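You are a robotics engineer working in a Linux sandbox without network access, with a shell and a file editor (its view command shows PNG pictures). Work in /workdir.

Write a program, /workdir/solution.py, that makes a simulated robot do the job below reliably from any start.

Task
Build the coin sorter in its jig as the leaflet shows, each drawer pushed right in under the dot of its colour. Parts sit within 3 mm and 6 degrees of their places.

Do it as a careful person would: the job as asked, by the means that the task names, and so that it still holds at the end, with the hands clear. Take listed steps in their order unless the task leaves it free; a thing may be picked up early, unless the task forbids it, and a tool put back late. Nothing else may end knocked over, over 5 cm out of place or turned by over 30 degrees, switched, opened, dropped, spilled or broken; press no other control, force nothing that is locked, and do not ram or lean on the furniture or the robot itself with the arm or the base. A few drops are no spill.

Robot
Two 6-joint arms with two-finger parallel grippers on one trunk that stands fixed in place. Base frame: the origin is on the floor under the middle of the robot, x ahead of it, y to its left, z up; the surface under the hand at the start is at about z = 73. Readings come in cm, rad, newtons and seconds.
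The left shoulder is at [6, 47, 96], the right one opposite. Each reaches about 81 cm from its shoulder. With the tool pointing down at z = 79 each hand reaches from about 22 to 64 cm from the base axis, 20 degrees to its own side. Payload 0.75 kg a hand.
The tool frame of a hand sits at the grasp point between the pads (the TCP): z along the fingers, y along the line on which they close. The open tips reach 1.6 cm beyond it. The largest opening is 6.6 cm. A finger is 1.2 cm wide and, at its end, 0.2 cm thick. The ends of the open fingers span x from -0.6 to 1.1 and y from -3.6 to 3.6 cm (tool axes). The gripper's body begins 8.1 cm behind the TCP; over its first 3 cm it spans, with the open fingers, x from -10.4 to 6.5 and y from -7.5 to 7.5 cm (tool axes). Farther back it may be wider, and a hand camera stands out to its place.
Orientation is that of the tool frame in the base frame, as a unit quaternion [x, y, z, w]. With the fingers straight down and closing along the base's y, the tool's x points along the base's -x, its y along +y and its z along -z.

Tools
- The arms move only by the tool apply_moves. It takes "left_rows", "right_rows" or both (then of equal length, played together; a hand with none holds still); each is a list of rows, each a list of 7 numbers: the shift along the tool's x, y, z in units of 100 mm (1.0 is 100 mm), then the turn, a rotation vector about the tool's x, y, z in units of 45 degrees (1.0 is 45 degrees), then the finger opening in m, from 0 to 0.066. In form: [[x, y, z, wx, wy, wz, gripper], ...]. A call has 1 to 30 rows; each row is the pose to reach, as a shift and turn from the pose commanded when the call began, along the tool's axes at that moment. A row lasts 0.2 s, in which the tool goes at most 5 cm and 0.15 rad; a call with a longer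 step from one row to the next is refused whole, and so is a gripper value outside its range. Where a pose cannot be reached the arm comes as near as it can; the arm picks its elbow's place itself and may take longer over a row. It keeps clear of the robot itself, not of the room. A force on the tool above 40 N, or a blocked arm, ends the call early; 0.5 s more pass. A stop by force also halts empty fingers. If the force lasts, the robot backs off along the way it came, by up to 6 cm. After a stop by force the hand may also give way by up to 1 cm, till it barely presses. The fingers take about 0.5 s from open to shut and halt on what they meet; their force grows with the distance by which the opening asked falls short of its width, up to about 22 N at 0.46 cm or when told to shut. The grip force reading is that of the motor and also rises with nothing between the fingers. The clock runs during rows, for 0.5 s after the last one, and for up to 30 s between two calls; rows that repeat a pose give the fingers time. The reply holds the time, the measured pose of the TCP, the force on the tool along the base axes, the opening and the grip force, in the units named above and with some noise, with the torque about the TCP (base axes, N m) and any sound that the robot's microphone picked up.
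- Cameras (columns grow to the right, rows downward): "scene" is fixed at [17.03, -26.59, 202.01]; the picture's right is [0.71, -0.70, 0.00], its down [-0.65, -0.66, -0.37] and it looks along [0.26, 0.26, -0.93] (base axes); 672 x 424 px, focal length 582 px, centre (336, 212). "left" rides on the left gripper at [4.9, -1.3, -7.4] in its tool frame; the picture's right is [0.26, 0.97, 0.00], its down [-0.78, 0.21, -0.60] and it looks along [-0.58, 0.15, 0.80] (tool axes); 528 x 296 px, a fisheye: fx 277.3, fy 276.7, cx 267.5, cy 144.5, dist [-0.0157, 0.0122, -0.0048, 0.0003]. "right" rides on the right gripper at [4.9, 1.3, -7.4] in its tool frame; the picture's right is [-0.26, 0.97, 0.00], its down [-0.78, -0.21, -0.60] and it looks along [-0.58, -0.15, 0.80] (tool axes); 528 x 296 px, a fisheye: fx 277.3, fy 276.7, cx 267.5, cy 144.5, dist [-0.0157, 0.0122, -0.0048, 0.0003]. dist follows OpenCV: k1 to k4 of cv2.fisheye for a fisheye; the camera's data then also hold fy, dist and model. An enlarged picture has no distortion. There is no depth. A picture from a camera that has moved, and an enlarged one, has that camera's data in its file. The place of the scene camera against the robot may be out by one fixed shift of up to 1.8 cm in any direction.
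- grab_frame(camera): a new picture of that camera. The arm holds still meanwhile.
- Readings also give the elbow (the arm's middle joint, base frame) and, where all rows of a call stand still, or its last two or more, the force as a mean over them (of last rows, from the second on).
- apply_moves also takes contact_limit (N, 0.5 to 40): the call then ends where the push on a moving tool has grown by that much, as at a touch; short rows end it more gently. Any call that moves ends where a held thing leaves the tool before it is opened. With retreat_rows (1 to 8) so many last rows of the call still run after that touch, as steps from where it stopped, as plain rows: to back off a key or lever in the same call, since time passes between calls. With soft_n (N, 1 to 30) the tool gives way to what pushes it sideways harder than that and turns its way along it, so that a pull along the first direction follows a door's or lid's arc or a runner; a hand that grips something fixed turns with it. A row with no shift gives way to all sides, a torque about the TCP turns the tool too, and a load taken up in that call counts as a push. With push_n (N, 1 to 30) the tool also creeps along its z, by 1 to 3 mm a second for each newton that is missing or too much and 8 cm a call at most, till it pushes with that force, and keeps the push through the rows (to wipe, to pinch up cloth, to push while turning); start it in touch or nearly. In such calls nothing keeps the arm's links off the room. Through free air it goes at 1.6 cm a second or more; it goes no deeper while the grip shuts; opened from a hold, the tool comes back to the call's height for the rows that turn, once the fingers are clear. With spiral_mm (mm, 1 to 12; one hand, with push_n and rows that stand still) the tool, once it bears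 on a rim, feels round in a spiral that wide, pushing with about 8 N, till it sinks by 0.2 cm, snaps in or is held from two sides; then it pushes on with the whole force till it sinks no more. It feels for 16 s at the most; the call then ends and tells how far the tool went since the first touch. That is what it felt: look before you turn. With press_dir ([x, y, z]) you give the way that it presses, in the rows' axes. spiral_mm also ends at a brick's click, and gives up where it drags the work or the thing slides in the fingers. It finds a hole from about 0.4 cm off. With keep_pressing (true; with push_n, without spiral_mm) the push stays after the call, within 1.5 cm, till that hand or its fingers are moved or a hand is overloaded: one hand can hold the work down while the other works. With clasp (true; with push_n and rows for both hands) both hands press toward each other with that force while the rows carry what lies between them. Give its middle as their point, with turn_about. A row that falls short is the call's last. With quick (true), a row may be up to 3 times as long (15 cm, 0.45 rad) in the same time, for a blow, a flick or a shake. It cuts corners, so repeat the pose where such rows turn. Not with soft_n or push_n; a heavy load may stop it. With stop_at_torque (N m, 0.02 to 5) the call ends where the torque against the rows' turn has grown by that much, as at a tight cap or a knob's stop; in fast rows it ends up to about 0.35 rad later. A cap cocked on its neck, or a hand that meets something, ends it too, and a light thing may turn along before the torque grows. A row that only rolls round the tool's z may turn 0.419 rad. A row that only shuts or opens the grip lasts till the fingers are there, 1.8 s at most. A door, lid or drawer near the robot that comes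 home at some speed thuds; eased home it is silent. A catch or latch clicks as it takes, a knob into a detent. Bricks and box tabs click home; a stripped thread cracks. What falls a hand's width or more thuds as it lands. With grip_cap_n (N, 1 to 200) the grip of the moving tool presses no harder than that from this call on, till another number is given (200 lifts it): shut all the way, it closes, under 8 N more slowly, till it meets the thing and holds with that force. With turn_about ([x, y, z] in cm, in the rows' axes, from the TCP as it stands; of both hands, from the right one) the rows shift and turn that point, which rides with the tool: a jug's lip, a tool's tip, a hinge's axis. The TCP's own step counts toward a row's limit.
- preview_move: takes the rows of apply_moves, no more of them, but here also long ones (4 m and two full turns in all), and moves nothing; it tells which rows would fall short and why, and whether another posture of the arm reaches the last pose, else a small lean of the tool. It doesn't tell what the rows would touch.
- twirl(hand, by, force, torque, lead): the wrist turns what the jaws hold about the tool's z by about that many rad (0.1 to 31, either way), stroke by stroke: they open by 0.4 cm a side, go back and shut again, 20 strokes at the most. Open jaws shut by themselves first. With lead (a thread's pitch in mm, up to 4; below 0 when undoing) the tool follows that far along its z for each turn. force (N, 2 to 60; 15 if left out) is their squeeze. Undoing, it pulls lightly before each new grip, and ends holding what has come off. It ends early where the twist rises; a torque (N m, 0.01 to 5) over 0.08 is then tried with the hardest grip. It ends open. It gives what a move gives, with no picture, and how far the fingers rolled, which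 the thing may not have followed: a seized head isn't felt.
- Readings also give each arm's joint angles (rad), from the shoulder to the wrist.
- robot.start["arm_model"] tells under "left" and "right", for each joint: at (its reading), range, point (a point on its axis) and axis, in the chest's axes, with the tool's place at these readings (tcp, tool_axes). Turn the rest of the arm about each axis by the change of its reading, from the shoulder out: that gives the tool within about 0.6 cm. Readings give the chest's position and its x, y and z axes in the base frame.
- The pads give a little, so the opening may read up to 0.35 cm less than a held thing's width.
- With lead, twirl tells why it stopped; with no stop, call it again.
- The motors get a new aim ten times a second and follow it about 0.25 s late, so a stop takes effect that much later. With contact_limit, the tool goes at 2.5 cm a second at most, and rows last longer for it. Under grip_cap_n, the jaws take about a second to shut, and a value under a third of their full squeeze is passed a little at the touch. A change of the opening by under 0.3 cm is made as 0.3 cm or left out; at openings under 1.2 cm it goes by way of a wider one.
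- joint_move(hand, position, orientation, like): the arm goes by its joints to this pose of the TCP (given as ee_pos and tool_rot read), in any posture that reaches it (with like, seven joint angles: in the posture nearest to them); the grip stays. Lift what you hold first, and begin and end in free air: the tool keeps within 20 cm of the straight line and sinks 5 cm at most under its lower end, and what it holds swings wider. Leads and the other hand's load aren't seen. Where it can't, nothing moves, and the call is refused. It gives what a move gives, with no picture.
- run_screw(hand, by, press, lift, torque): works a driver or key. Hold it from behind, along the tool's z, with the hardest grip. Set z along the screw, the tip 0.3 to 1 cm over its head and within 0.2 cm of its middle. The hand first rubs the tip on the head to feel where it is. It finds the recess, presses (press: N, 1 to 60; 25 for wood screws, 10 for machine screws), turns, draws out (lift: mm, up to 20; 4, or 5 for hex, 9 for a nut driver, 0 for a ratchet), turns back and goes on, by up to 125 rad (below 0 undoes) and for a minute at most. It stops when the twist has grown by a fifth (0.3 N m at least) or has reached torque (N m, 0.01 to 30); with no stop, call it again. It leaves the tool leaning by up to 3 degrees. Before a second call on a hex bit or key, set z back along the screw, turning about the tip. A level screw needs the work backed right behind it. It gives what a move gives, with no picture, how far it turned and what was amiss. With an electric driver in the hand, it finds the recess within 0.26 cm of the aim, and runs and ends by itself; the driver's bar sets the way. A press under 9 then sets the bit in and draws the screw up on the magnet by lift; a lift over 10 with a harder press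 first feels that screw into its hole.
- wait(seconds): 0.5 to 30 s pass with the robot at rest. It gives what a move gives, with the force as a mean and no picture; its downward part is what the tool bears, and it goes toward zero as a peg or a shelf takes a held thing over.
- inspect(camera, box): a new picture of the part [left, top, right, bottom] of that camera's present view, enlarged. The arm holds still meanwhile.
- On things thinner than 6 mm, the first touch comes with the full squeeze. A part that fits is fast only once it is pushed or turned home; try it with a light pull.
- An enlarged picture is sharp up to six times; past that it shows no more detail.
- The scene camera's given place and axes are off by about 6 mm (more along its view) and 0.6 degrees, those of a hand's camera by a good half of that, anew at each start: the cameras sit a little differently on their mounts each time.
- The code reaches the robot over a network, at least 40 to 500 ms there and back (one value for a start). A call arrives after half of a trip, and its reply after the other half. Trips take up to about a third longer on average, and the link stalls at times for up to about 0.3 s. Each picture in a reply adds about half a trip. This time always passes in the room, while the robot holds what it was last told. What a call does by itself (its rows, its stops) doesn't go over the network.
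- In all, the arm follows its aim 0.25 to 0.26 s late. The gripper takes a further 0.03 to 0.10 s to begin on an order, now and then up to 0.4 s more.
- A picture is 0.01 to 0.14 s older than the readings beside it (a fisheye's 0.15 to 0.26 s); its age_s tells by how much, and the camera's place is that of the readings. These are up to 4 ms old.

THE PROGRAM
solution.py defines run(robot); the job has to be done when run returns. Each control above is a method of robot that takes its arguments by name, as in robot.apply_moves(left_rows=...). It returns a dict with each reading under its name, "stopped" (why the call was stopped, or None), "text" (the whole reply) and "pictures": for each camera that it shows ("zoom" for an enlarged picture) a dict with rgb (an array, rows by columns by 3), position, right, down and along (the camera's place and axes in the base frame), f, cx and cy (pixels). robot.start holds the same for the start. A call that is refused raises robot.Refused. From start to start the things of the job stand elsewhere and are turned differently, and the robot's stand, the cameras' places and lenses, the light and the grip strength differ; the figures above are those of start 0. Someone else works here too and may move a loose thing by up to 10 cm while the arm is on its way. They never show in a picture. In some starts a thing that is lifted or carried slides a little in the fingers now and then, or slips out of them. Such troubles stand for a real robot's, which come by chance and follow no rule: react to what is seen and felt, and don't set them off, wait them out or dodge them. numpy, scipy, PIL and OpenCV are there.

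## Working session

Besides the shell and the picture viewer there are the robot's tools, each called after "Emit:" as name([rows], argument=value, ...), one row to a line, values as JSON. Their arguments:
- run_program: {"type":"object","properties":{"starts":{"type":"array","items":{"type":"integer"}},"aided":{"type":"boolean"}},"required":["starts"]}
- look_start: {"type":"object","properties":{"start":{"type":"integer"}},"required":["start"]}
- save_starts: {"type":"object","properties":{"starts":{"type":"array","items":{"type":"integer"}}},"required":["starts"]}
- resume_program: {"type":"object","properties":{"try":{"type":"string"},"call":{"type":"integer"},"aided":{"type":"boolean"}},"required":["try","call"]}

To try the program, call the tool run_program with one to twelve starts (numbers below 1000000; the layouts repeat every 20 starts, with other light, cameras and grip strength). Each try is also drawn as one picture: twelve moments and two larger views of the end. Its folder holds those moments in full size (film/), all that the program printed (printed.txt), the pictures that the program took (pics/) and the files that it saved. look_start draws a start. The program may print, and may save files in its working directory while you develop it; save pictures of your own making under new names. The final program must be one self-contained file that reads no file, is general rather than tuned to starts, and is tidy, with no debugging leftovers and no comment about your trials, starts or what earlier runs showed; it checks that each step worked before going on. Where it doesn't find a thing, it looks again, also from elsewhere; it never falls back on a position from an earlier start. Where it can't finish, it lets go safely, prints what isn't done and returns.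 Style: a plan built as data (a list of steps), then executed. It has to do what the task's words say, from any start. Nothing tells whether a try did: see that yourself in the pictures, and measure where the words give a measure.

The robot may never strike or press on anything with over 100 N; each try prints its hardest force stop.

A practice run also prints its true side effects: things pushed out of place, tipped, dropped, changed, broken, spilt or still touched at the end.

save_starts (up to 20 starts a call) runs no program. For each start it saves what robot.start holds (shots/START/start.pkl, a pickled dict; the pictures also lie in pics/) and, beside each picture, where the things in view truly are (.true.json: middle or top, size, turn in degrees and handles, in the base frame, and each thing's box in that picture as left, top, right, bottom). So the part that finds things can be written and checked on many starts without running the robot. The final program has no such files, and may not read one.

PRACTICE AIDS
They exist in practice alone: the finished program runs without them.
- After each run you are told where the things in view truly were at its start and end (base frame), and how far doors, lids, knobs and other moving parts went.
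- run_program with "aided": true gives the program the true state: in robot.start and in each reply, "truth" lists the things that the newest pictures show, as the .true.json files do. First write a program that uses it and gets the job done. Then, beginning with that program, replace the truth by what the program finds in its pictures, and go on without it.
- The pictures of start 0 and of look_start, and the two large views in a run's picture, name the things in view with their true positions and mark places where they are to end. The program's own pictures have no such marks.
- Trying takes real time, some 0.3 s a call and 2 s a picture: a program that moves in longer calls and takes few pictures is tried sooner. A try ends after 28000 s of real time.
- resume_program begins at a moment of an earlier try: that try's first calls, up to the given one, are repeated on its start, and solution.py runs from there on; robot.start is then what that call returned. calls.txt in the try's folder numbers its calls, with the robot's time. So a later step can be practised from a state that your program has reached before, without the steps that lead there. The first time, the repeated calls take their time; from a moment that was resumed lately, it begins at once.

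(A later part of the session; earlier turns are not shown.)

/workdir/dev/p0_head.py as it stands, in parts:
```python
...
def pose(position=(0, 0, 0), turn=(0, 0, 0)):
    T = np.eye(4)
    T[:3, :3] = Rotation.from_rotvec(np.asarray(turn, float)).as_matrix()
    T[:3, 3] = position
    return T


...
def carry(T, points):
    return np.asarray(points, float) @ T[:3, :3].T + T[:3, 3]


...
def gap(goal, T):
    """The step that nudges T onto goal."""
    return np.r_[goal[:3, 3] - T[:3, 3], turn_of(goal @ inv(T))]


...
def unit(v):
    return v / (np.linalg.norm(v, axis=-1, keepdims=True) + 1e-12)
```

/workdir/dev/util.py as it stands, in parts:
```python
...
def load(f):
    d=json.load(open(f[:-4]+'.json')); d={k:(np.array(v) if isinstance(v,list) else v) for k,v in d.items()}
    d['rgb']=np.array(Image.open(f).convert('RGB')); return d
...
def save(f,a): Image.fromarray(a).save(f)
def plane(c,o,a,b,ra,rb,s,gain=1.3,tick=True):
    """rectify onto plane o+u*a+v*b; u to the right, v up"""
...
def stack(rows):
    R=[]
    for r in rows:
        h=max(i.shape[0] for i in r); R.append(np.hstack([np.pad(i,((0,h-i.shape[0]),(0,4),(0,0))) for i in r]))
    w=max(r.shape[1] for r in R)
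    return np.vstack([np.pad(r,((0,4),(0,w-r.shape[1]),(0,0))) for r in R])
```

View /workdir/pics/a.png

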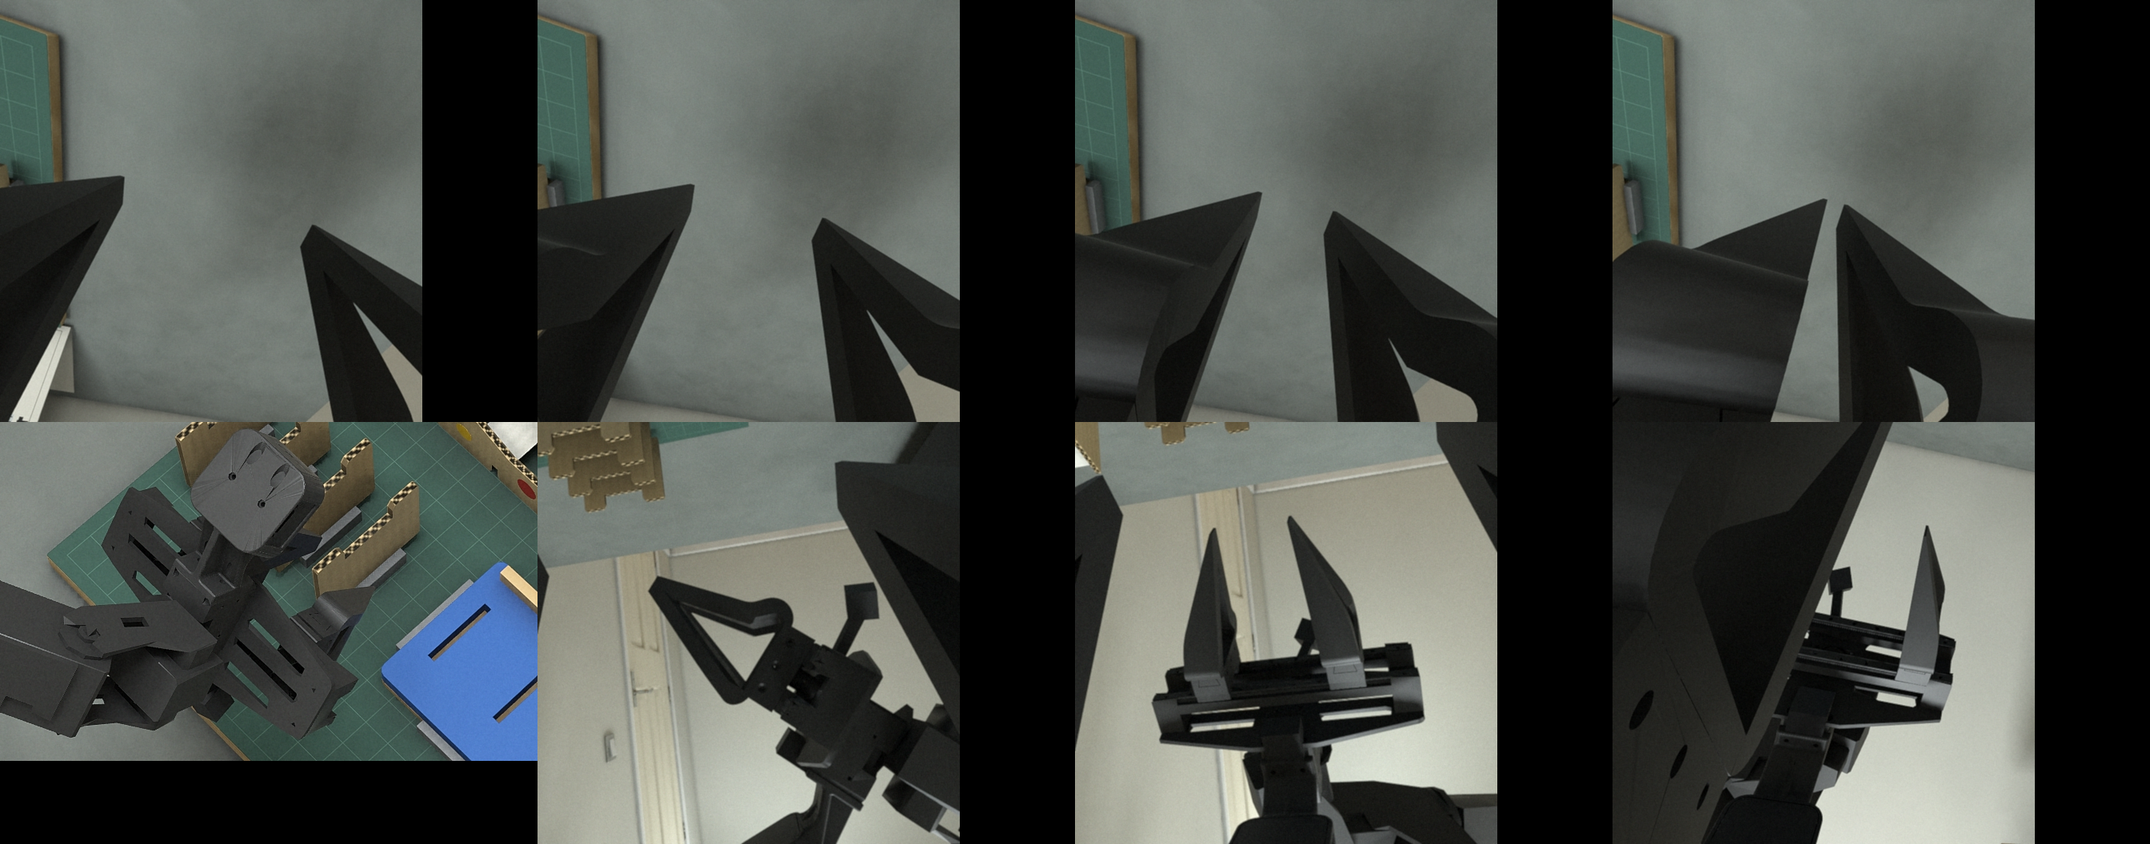

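```bash
cd /workdir/dev; cat > t4.py <<'E'
from util import *
from p0_head import *
np.set_printoptions(suppress=True,linewidth=200,precision=3)
s,L=pickle.load(open('../runs/005_start0/log.pkl','rb'))
Z_=[];last=None
for t,o in L:
    if t[0]=='move': last=o
    if t[0]=='zoom' and len(Z_)<4: Z_.append((o['pictures']['zoom'],last))
out=[]
for c,o in Z_:
    R=Rotation.from_quat(o['left_tool_rot']).as_matrix(); p=np.array(o['left_ee_pos'])
    print(o['left_width'],R.T@(c['position']-p),R.T@c['right'],R.T@c['down'],R.T@c['along'],c['f'],c['cx'],c['cy'])
    m=(cv2.GaussianBlur(c['rgb'].astype(np.float32).mean(2),(0,0),.7)<75).astype(np.uint8); m[:200]=0
    cs,_=cv2.findContours(m,cv2.RETR_EXTERNAL,cv2.CHAIN_APPROX_NONE)
    for k in cs:
        if len(k)>300: print('  ',cv2.approxPolyDP(k,1.3,True)[:,0].tolist())
    out.append(cv2.resize(np.clip(c['rgb'][200:]*2.5,0,255).astype(np.uint8),None,fx=1.5,fy=1.5))
save('../pics/a.png',stack([out[:2],out[2:]]))
E
python3 t4.py
cat > arm_dev.py <<'E'
from p0_head import *
class Chain:
    def __init__(s,start,h):
        m=start['arm_model'][h]; k=[0,1,3,4,5,6]
        s.chest=np.eye(4); s.chest[:3,3]=start['chest position']; s.chest[:3,:3]=np.array(start['chest axes']).T
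        s.at=np.array(m['at'])[k]; s.p=np.array(m['point'])[k]; s.a=unit(np.array(m['axis'])[k]); s.lim=np.array(m['range'])[k]
        s.T=np.eye(4); s.T[:3,3]=m['tcp']; s.T[:3,:3]=Rotation.from_matrix(np.array(m['tool_axes']).T).as_matrix()
    def fk(s,q):
        T=s.chest.copy(); A=[];P=[]
        for d,p,a in zip(q-s.at,s.p,s.a):
            A.append(T[:3,:3]@a); P.append(carry(T,p)); M=pose(turn=a*d); M[:3,3]=p-M[:3,:3]@p; T=T@M
        T=T@s.T; A=np.array(A)
        return T,np.vstack([np.cross(A,T[:3,3]-np.array(P)).T,A.T])
    def ik(s,G,q):
        q=q.copy()
        for i in range(20):
            T,J=s.fk(q); q+=np.linalg.solve(J,gap(G,T))
        return q
def rd(o,h):
    T=np.eye(4); T[:3,3]=o[h+'_ee_pos']; T[:3,:3]=Rotation.from_quat(o[h+'_tool_rot']).as_matrix(); return T
def jq(o,h): return np.array(o[h+'_joint angles'])[[0,1,3,4,5,6]]
E
cat > t5.py <<'E'
from util import *
from arm_dev import *
np.set_printoptions(suppress=True,linewidth=200,precision=3)
s,L=pickle.load(open('../runs/005_start0/log.pkl','rb'))
ch=Chain(s,'left'); C=rd(s,'left'); last=s; rows=[]
for t,o in L:
    if t[0]!='move': continue
    if t[1]=='left':
        R=rd(last,'left')[:3,:3]; C=C@pose(R.T@t[2],R.T@t[3])
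        q=jq(o,'left'); qa=ch.ik(rd(o,'left'),q); qc=ch.ik(C,q)
        if t[4]!='fine': print(gap(C,rd(o,'left')),qa-q,qc-qa)
        else: rows.append(np.r_[qc,qa,q,C[:3,3],o['left_ee_pos'],ch.fk(q)[1].T@np.r_[o['left_wrist_force'],np.array(o['left_moment'])*100]/100])
    last=o
r=np.array(rows); np.save('fine.npy',r)
im=np.full((9*150,1400,3),255,np.uint8)
def pl(k,y,col,mid,sc):
    cv2.polylines(im,[np.c_[np.arange(len(y))*7.7,k*150+75-(y-mid)*sc].astype(np.int32)],False,col,1,cv2.LINE_AA)
for j in range(6):
    m=(r[:,j].max()+r[:,j].min())/2; sc=140/np.ptp(r[:,[j,j+6]]); pl(j,r[:,j],(255,0,0),m,sc); pl(j,r[:,6+j],(0,0,255),m,sc); cv2.putText(im,f'j{j} range {140/sc:.3f}',(5,j*150+15),0,.5,(0,0,0))
    e=r[:,j]-r[:,6+j]; print(j,np.percentile(e,[2,10,50,90,98])*1000,np.polyfit(e,r[:,24+j],1))
for j in range(3):
    m=(r[:,18+j].max()+r[:,18+j].min())/2; pl(6+j,r[:,18+j],(255,0,0),m,80); pl(6+j,r[:,21+j],(0,0,255),m,80)
save('../pics/b.png',im)
E
python3 t5.py
```

```text
6.6 [ 4.901 -1.23  -7.347] [0.256 0.967 0.001] [-0.776  0.207 -0.596] [-0.576  0.152  0.803] 355.1 269.1 322.5
   [[79, 402], [78, 406], [89, 409], [88, 418], [91, 430], [93, 490], [85, 491], [63, 487], [49, 527], [62, 527], [62, 523], [68, 513], [76, 505], [87, 499], [135, 503], [128, 499], [123, 499], [122, 496], [117, 493], [118, 491], [115, 489], [115, 486], [110, 479], [112, 476], [107, 470], [107, 467], [104, 464], [105, 462], [102, 460], [103, 457], [99, 448], [100, 442], [97, 437], [91, 408]]
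   [[390, 281], [375, 310], [417, 527], [515, 527], [505, 499], [442, 380], [443, 379], [527, 468], [527, 358], [399, 284]]
   [[154, 221], [145, 220], [85, 226], [82, 224], [83, 200], [67, 200], [67, 215], [72, 225], [70, 227], [62, 228], [54, 226], [52, 229], [48, 225], [50, 223], [48, 216], [39, 208], [40, 206], [31, 204], [28, 200], [13, 200], [8, 208], [5, 203], [0, 203], [1, 212], [5, 216], [3, 219], [0, 219], [3, 219], [6, 225], [6, 232], [0, 234], [0, 527], [10, 527], [23, 498], [67, 415], [80, 396], [81, 398], [86, 397], [86, 381], [152, 256]]
4.51 [ 4.891 -1.235 -7.345] [0.256 0.967 0.001] [-0.776  0.207 -0.596] [-0.576  0.152  0.803] 355.1 269.1 322.5
   [[356, 272], [344, 296], [343, 308], [361, 434], [372, 527], [473, 527], [468, 509], [456, 480], [412, 390], [413, 389], [477, 469], [527, 489], [527, 376], [374, 281]]
   [[0, 200], [0, 215], [5, 213], [8, 215], [3, 217], [4, 219], [2, 222], [5, 223], [3, 226], [8, 226], [6, 228], [6, 235], [9, 248], [8, 253], [11, 257], [10, 259], [0, 261], [0, 414], [4, 414], [0, 418], [0, 527], [78, 527], [91, 498], [135, 503], [120, 495], [116, 490], [117, 487], [114, 487], [111, 483], [111, 475], [107, 475], [107, 468], [105, 466], [120, 427], [191, 264], [195, 232], [184, 231], [118, 243], [85, 247], [83, 200], [68, 200], [70, 213], [68, 219], [75, 233], [76, 247], [73, 249], [53, 252], [50, 250], [52, 248], [52, 229], [48, 225], [51, 223], [49, 214], [45, 215], [44, 211], [41, 211], [38, 205], [35, 206], [33, 203], [26, 200], [13, 200], [7, 204], [3, 204]]
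2.5 [ 4.901 -1.189 -7.352] [0.257 0.967 0.002] [-0.776  0.207 -0.596] [-0.576  0.152  0.803] 355.1 269.1 322.5
   [[322, 264], [311, 290], [311, 307], [328, 527], [430, 527], [419, 486], [396, 435], [396, 429], [415, 459], [474, 485], [494, 496], [503, 512], [502, 527], [527, 527], [527, 398], [328, 265]]
   [[0, 200], [0, 218], [2, 219], [0, 221], [0, 227], [4, 230], [5, 233], [3, 237], [7, 240], [5, 245], [9, 250], [7, 256], [10, 257], [9, 264], [12, 267], [8, 276], [11, 278], [10, 282], [14, 287], [10, 293], [0, 291], [0, 527], [138, 527], [143, 511], [148, 503], [148, 498], [223, 283], [233, 242], [231, 240], [226, 240], [87, 275], [85, 268], [85, 202], [84, 200], [67, 200], [71, 223], [68, 226], [71, 225], [71, 234], [74, 237], [75, 243], [73, 248], [69, 251], [69, 260], [71, 263], [69, 270], [71, 270], [73, 274], [70, 279], [57, 282], [56, 275], [53, 272], [55, 271], [54, 251], [52, 250], [54, 245], [51, 213], [47, 211], [44, 205], [35, 202], [33, 203], [32, 200], [15, 200], [12, 205], [10, 204], [12, 200]]
0.6 [ 4.911 -1.184 -7.35 ] [0.257 0.966 0.002] [-0.776  0.208 -0.596] [-0.577  0.152  0.803] 355.1 269.1 322.5
   [[290, 256], [280, 284], [283, 527], [387, 527], [387, 519], [382, 497], [369, 460], [371, 458], [407, 478], [416, 487], [420, 498], [420, 514], [408, 527], [527, 527], [527, 401], [495, 397], [476, 389], [295, 257]]
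   [[17, 200], [14, 209], [16, 215], [13, 216], [13, 225], [10, 232], [17, 288], [19, 293], [30, 304], [0, 326], [0, 439], [2, 440], [3, 437], [7, 437], [8, 439], [6, 441], [11, 442], [12, 438], [14, 441], [27, 441], [31, 445], [38, 446], [40, 444], [49, 447], [53, 454], [54, 452], [65, 453], [67, 456], [72, 455], [76, 458], [75, 465], [72, 467], [64, 466], [61, 469], [56, 466], [53, 470], [46, 465], [48, 467], [46, 469], [43, 467], [41, 469], [27, 467], [16, 468], [0, 465], [0, 527], [197, 527], [203, 511], [210, 480], [233, 400], [244, 355], [243, 347], [267, 250], [262, 249], [141, 294], [108, 309], [96, 312], [86, 307], [84, 200], [71, 200], [73, 220], [80, 239], [78, 257], [76, 258], [73, 256], [72, 260], [74, 268], [78, 273], [78, 280], [81, 283], [79, 305], [59, 301], [50, 291], [54, 290], [53, 286], [55, 285], [53, 284], [54, 279], [52, 274], [49, 271], [52, 269], [52, 263], [50, 262], [52, 253], [50, 254], [51, 251], [48, 249], [49, 247], [52, 247], [52, 245], [49, 244], [52, 243], [50, 239], [52, 227], [44, 223], [48, 222], [46, 219], [47, 217], [42, 212], [25, 201]]
[ 0.017  0.209  0.189  0.004 -0.014  0.002] [ 0.001 -0.001  0.002  0.    -0.002 -0.001] [-0.003 -0.011  0.007 -0.005 -0.01   0.001]
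[ 0.037  0.199  0.209  0.004 -0.014 -0.   ] [ 0.001  0.     0.001  0.    -0.001  0.001] [-0.003 -0.011  0.006 -0.005 -0.009 -0.001]
[ 0.057  0.209  0.209  0.006 -0.014 -0.   ] [-0.    -0.001  0.    -0.001 -0.002  0.   ] [-0.002 -0.01   0.005 -0.008 -0.009  0.001]
[ 0.067  0.229  0.229  0.008 -0.014  0.   ] [ 0.001  0.001  0.001 -0.    -0.002  0.001] [-0.002 -0.01   0.004 -0.01  -0.008  0.003]
[ 0.077  0.249  0.229  0.01  -0.014  0.   ] [ 0.001  0.001 -0.001  0.    -0.001  0.001] [-0.001 -0.01   0.004 -0.012 -0.007  0.004]
[ 0.087  0.249  0.219  0.014 -0.014  0.   ] [-0.001  0.    -0.     0.001 -0.003 -0.   ] [ 0.001 -0.009  0.003 -0.017 -0.007  0.009]
[ 0.243 -0.246 -0.108  0.001  0.002  0.005] [ 0.001  0.001  0.003 -0.002 -0.001  0.003] [-0.001  0.014 -0.019  0.006  0.006 -0.006]
[ 0.134 -0.025 -0.23  -0.002  0.006  0.001] [-0.    -0.     0.002 -0.    -0.002 -0.002] [-0.003  0.008 -0.005  0.005  0.002 -0.002]
[ 0.074 -0.225 -0.169  0.     0.003  0.002] [-0.001  0.001  0.001 -0.     0.001  0.002] [ 0.001  0.01  -0.011  0.004  0.003 -0.002]
[ 0.076 -0.136 -0.166 -0.002  0.001  0.003] [-0.     0.    -0.    -0.001 -0.001  0.001] [ 0.     0.009 -0.012  0.003  0.002 -0.   ]
0 [-5.854 -4.901 -0.127  3.502  5.034] [-103.614   -0.165]
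1 [-37.428 -35.424  -2.028   8.154   9.905] [-30.762  -0.16 ]
2 [-12.475  -9.248   0.656  10.232  12.206] [-181.862    0.299]
3 [-7.842 -5.615 -1.283  3.31   5.056] [40.516  0.099]
4 [-10.809  -9.282  -1.951   2.835   6.18 ] [47.164  0.266]
5 [-5.895 -2.851  3.246  8.691 11.36 ] [ 3.382 -0.009]
```

View /workdir/pics/a.png

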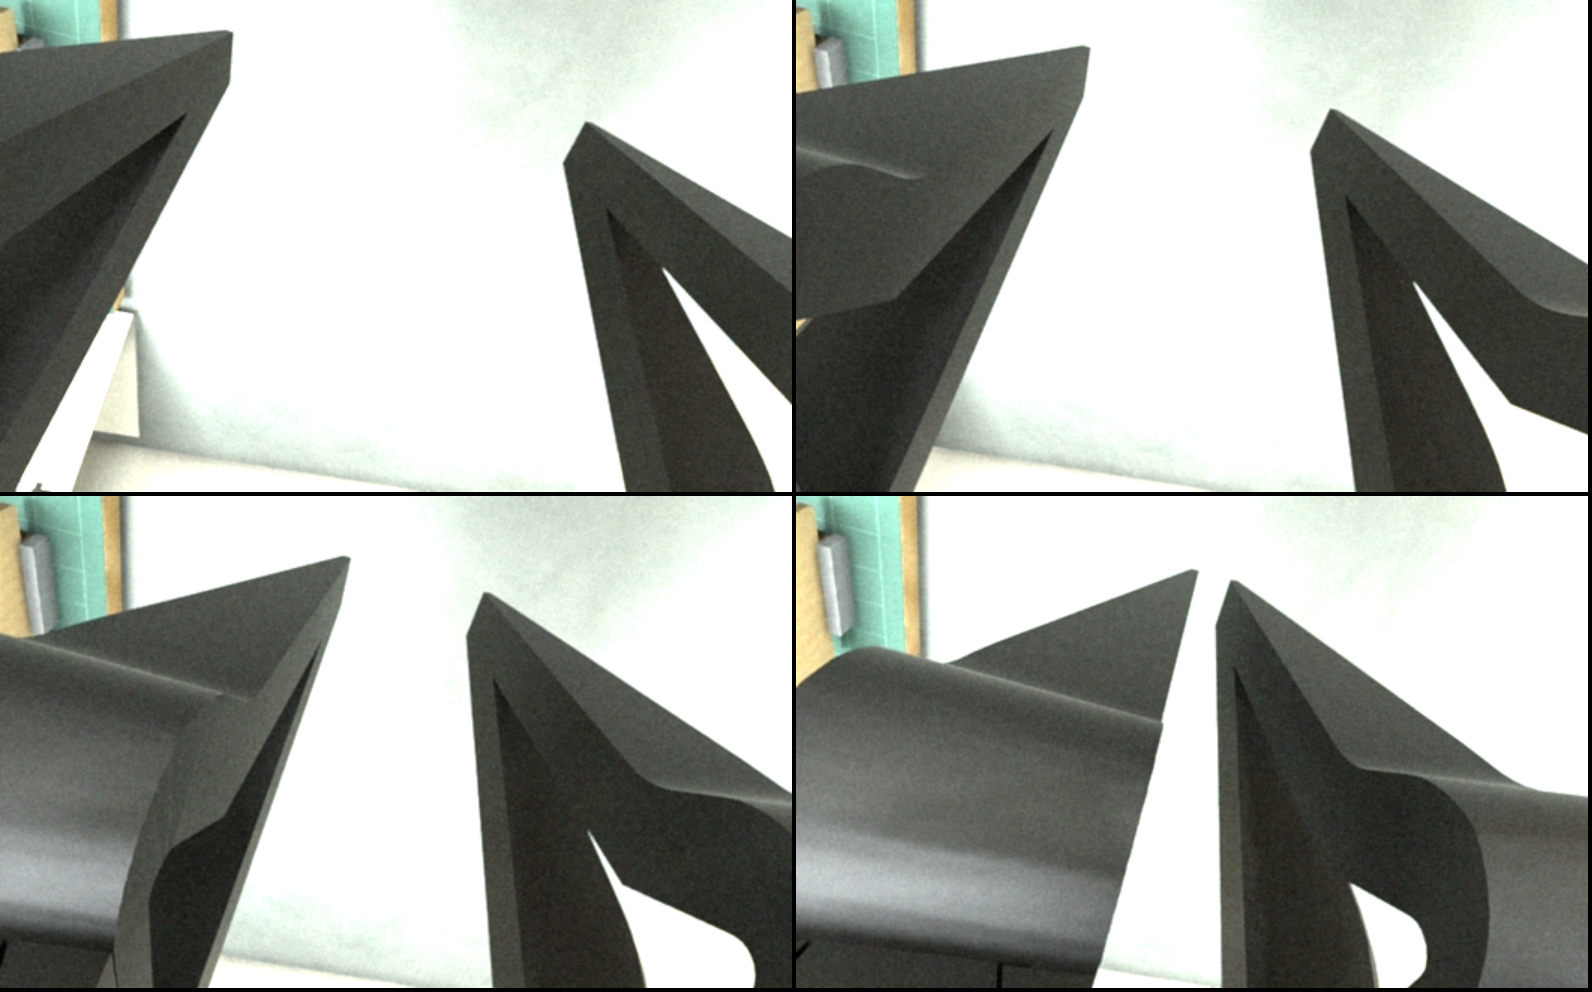

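View /workdir/pics/b.png

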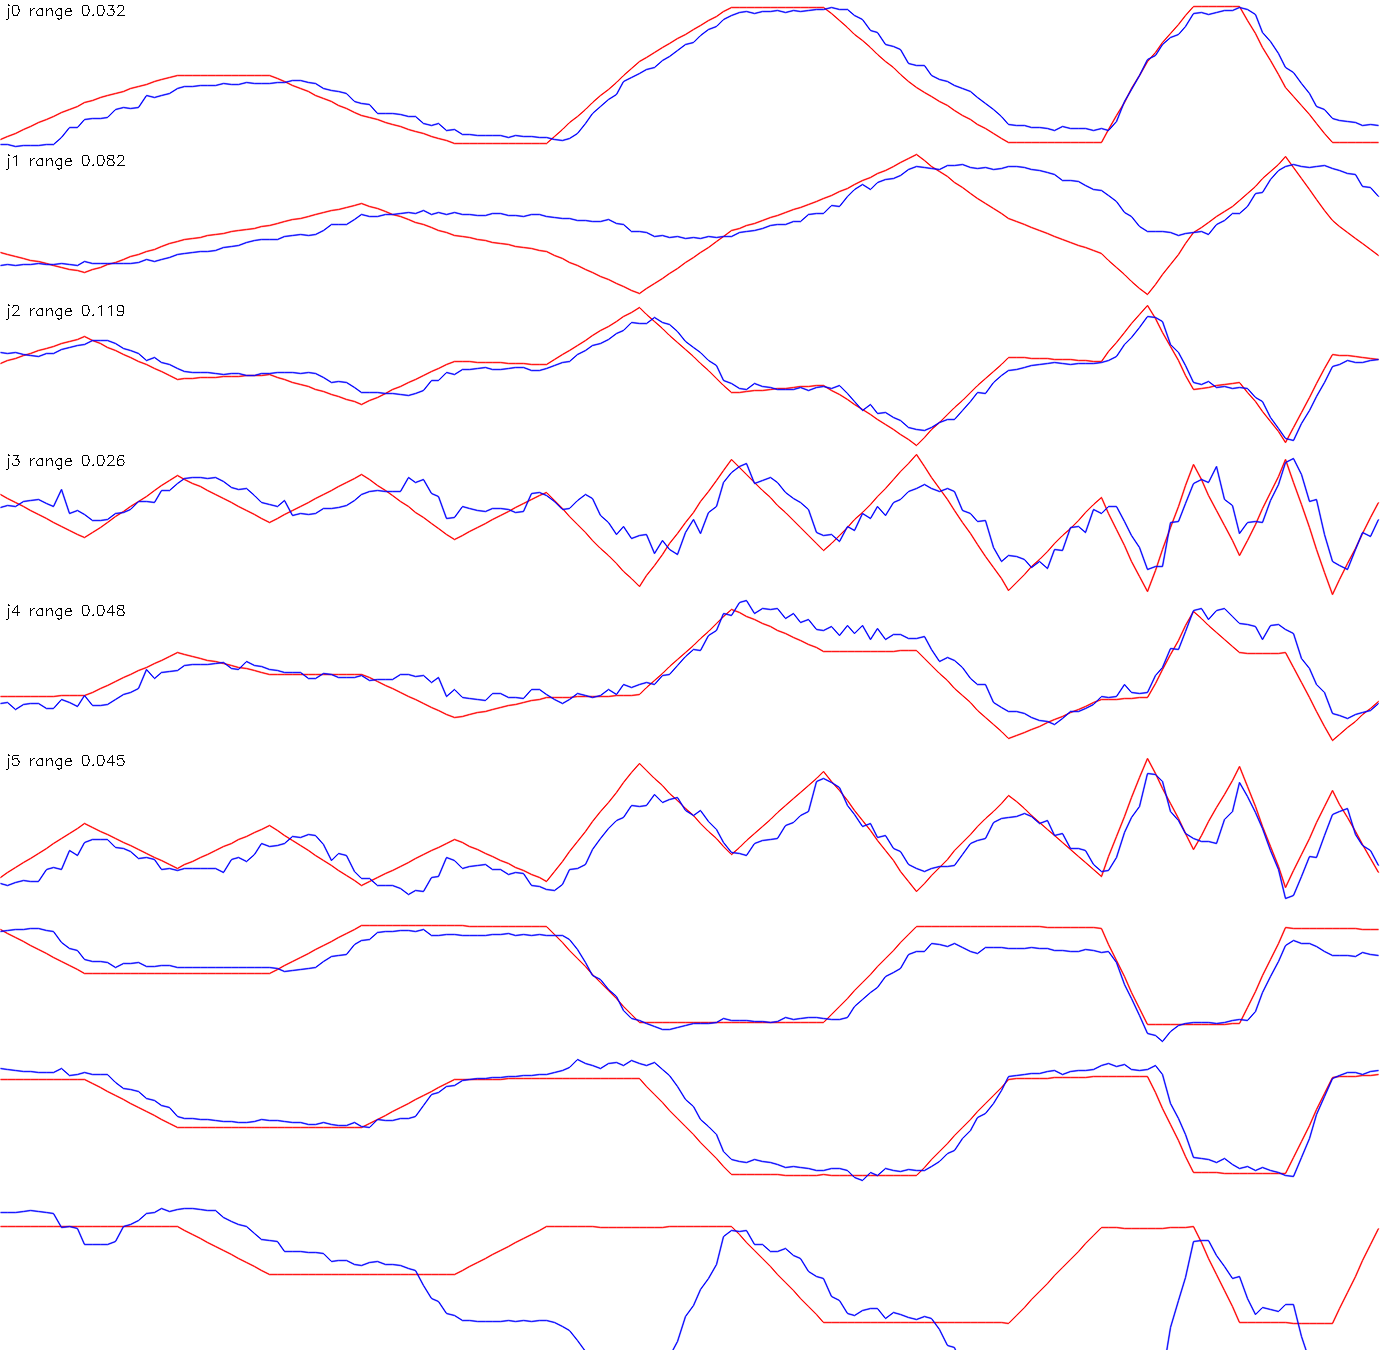

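```bash
cd /workdir/dev; cat > t6.py <<'E'
from util import *
from p0_head import *
from scipy.optimize import least_squares
np.set_printoptions(suppress=True,linewidth=200,precision=2)
A=np.array([[.2576,.9663,0],[-.7769,.2068,-.5947],[-.5746,.1537,.8039]])
def ray(u,v): return A.T@np.array([(u+.5-269.1)/355.1,(v+.5-322.5)/355.1,1])
W=[6.6,4.51,2.5,.6]
def tri(obs):
    M=[];b=[]
    for (u,v),dy in obs:
        d=unit(ray(u,v)); P=np.eye(3)-np.outer(d,d); M.append(P); b.append(-P@np.array([0,dy,0]))
    x,r,*_=np.linalg.lstsq(np.vstack(M),np.hstack(b),rcond=None); return x,r
tip,r=tri([(p,-w/2) for p,w in zip([(154.5,221.5),(195,232),(233,241),(267.5,250)],W)]+[(p,w/2) for p,w in zip([(390,281),(356,272),(322,264),(290,256)],W)])
print(tip,r,tip+[4.9,-1.3,-7.4])
far,r=tri([(p,-w/2) for p,w in zip([(152.5,256),(191.5,264)],W)]+[(p,w/2) for p,w in zip([(375,310),(344,298),(311,290),(280,284)],W)])
print(far,r,far+[4.9,-1.3,-7.4])
cam=np.array([4.9,-tip[1],-7.4])
s,L=pickle.load(open('../runs/005_start0/log.pkl','rb'))
Z_=[o['pictures']['zoom'] for t,o in L if t[0]=='zoom'][:4]; out=[]
for c,w in zip(Z_[1:],W[1:]):
    c=dict(c,position=cam,right=A[0],down=A[1],along=A[2])
    out.append(plane(c,(0,w/2,0),(1,0,0),(0,0,1),(-4,5),(-7,2.5),50,2.5))
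save('../pics/a.png',stack([out]))
E
python3 t6.py
```

```text
[-3.99  1.35  8.81] [0.] [0.91 0.05 1.41]
[-4.95  1.36  8.85] [0.02] [-0.05  0.06  1.45]
```

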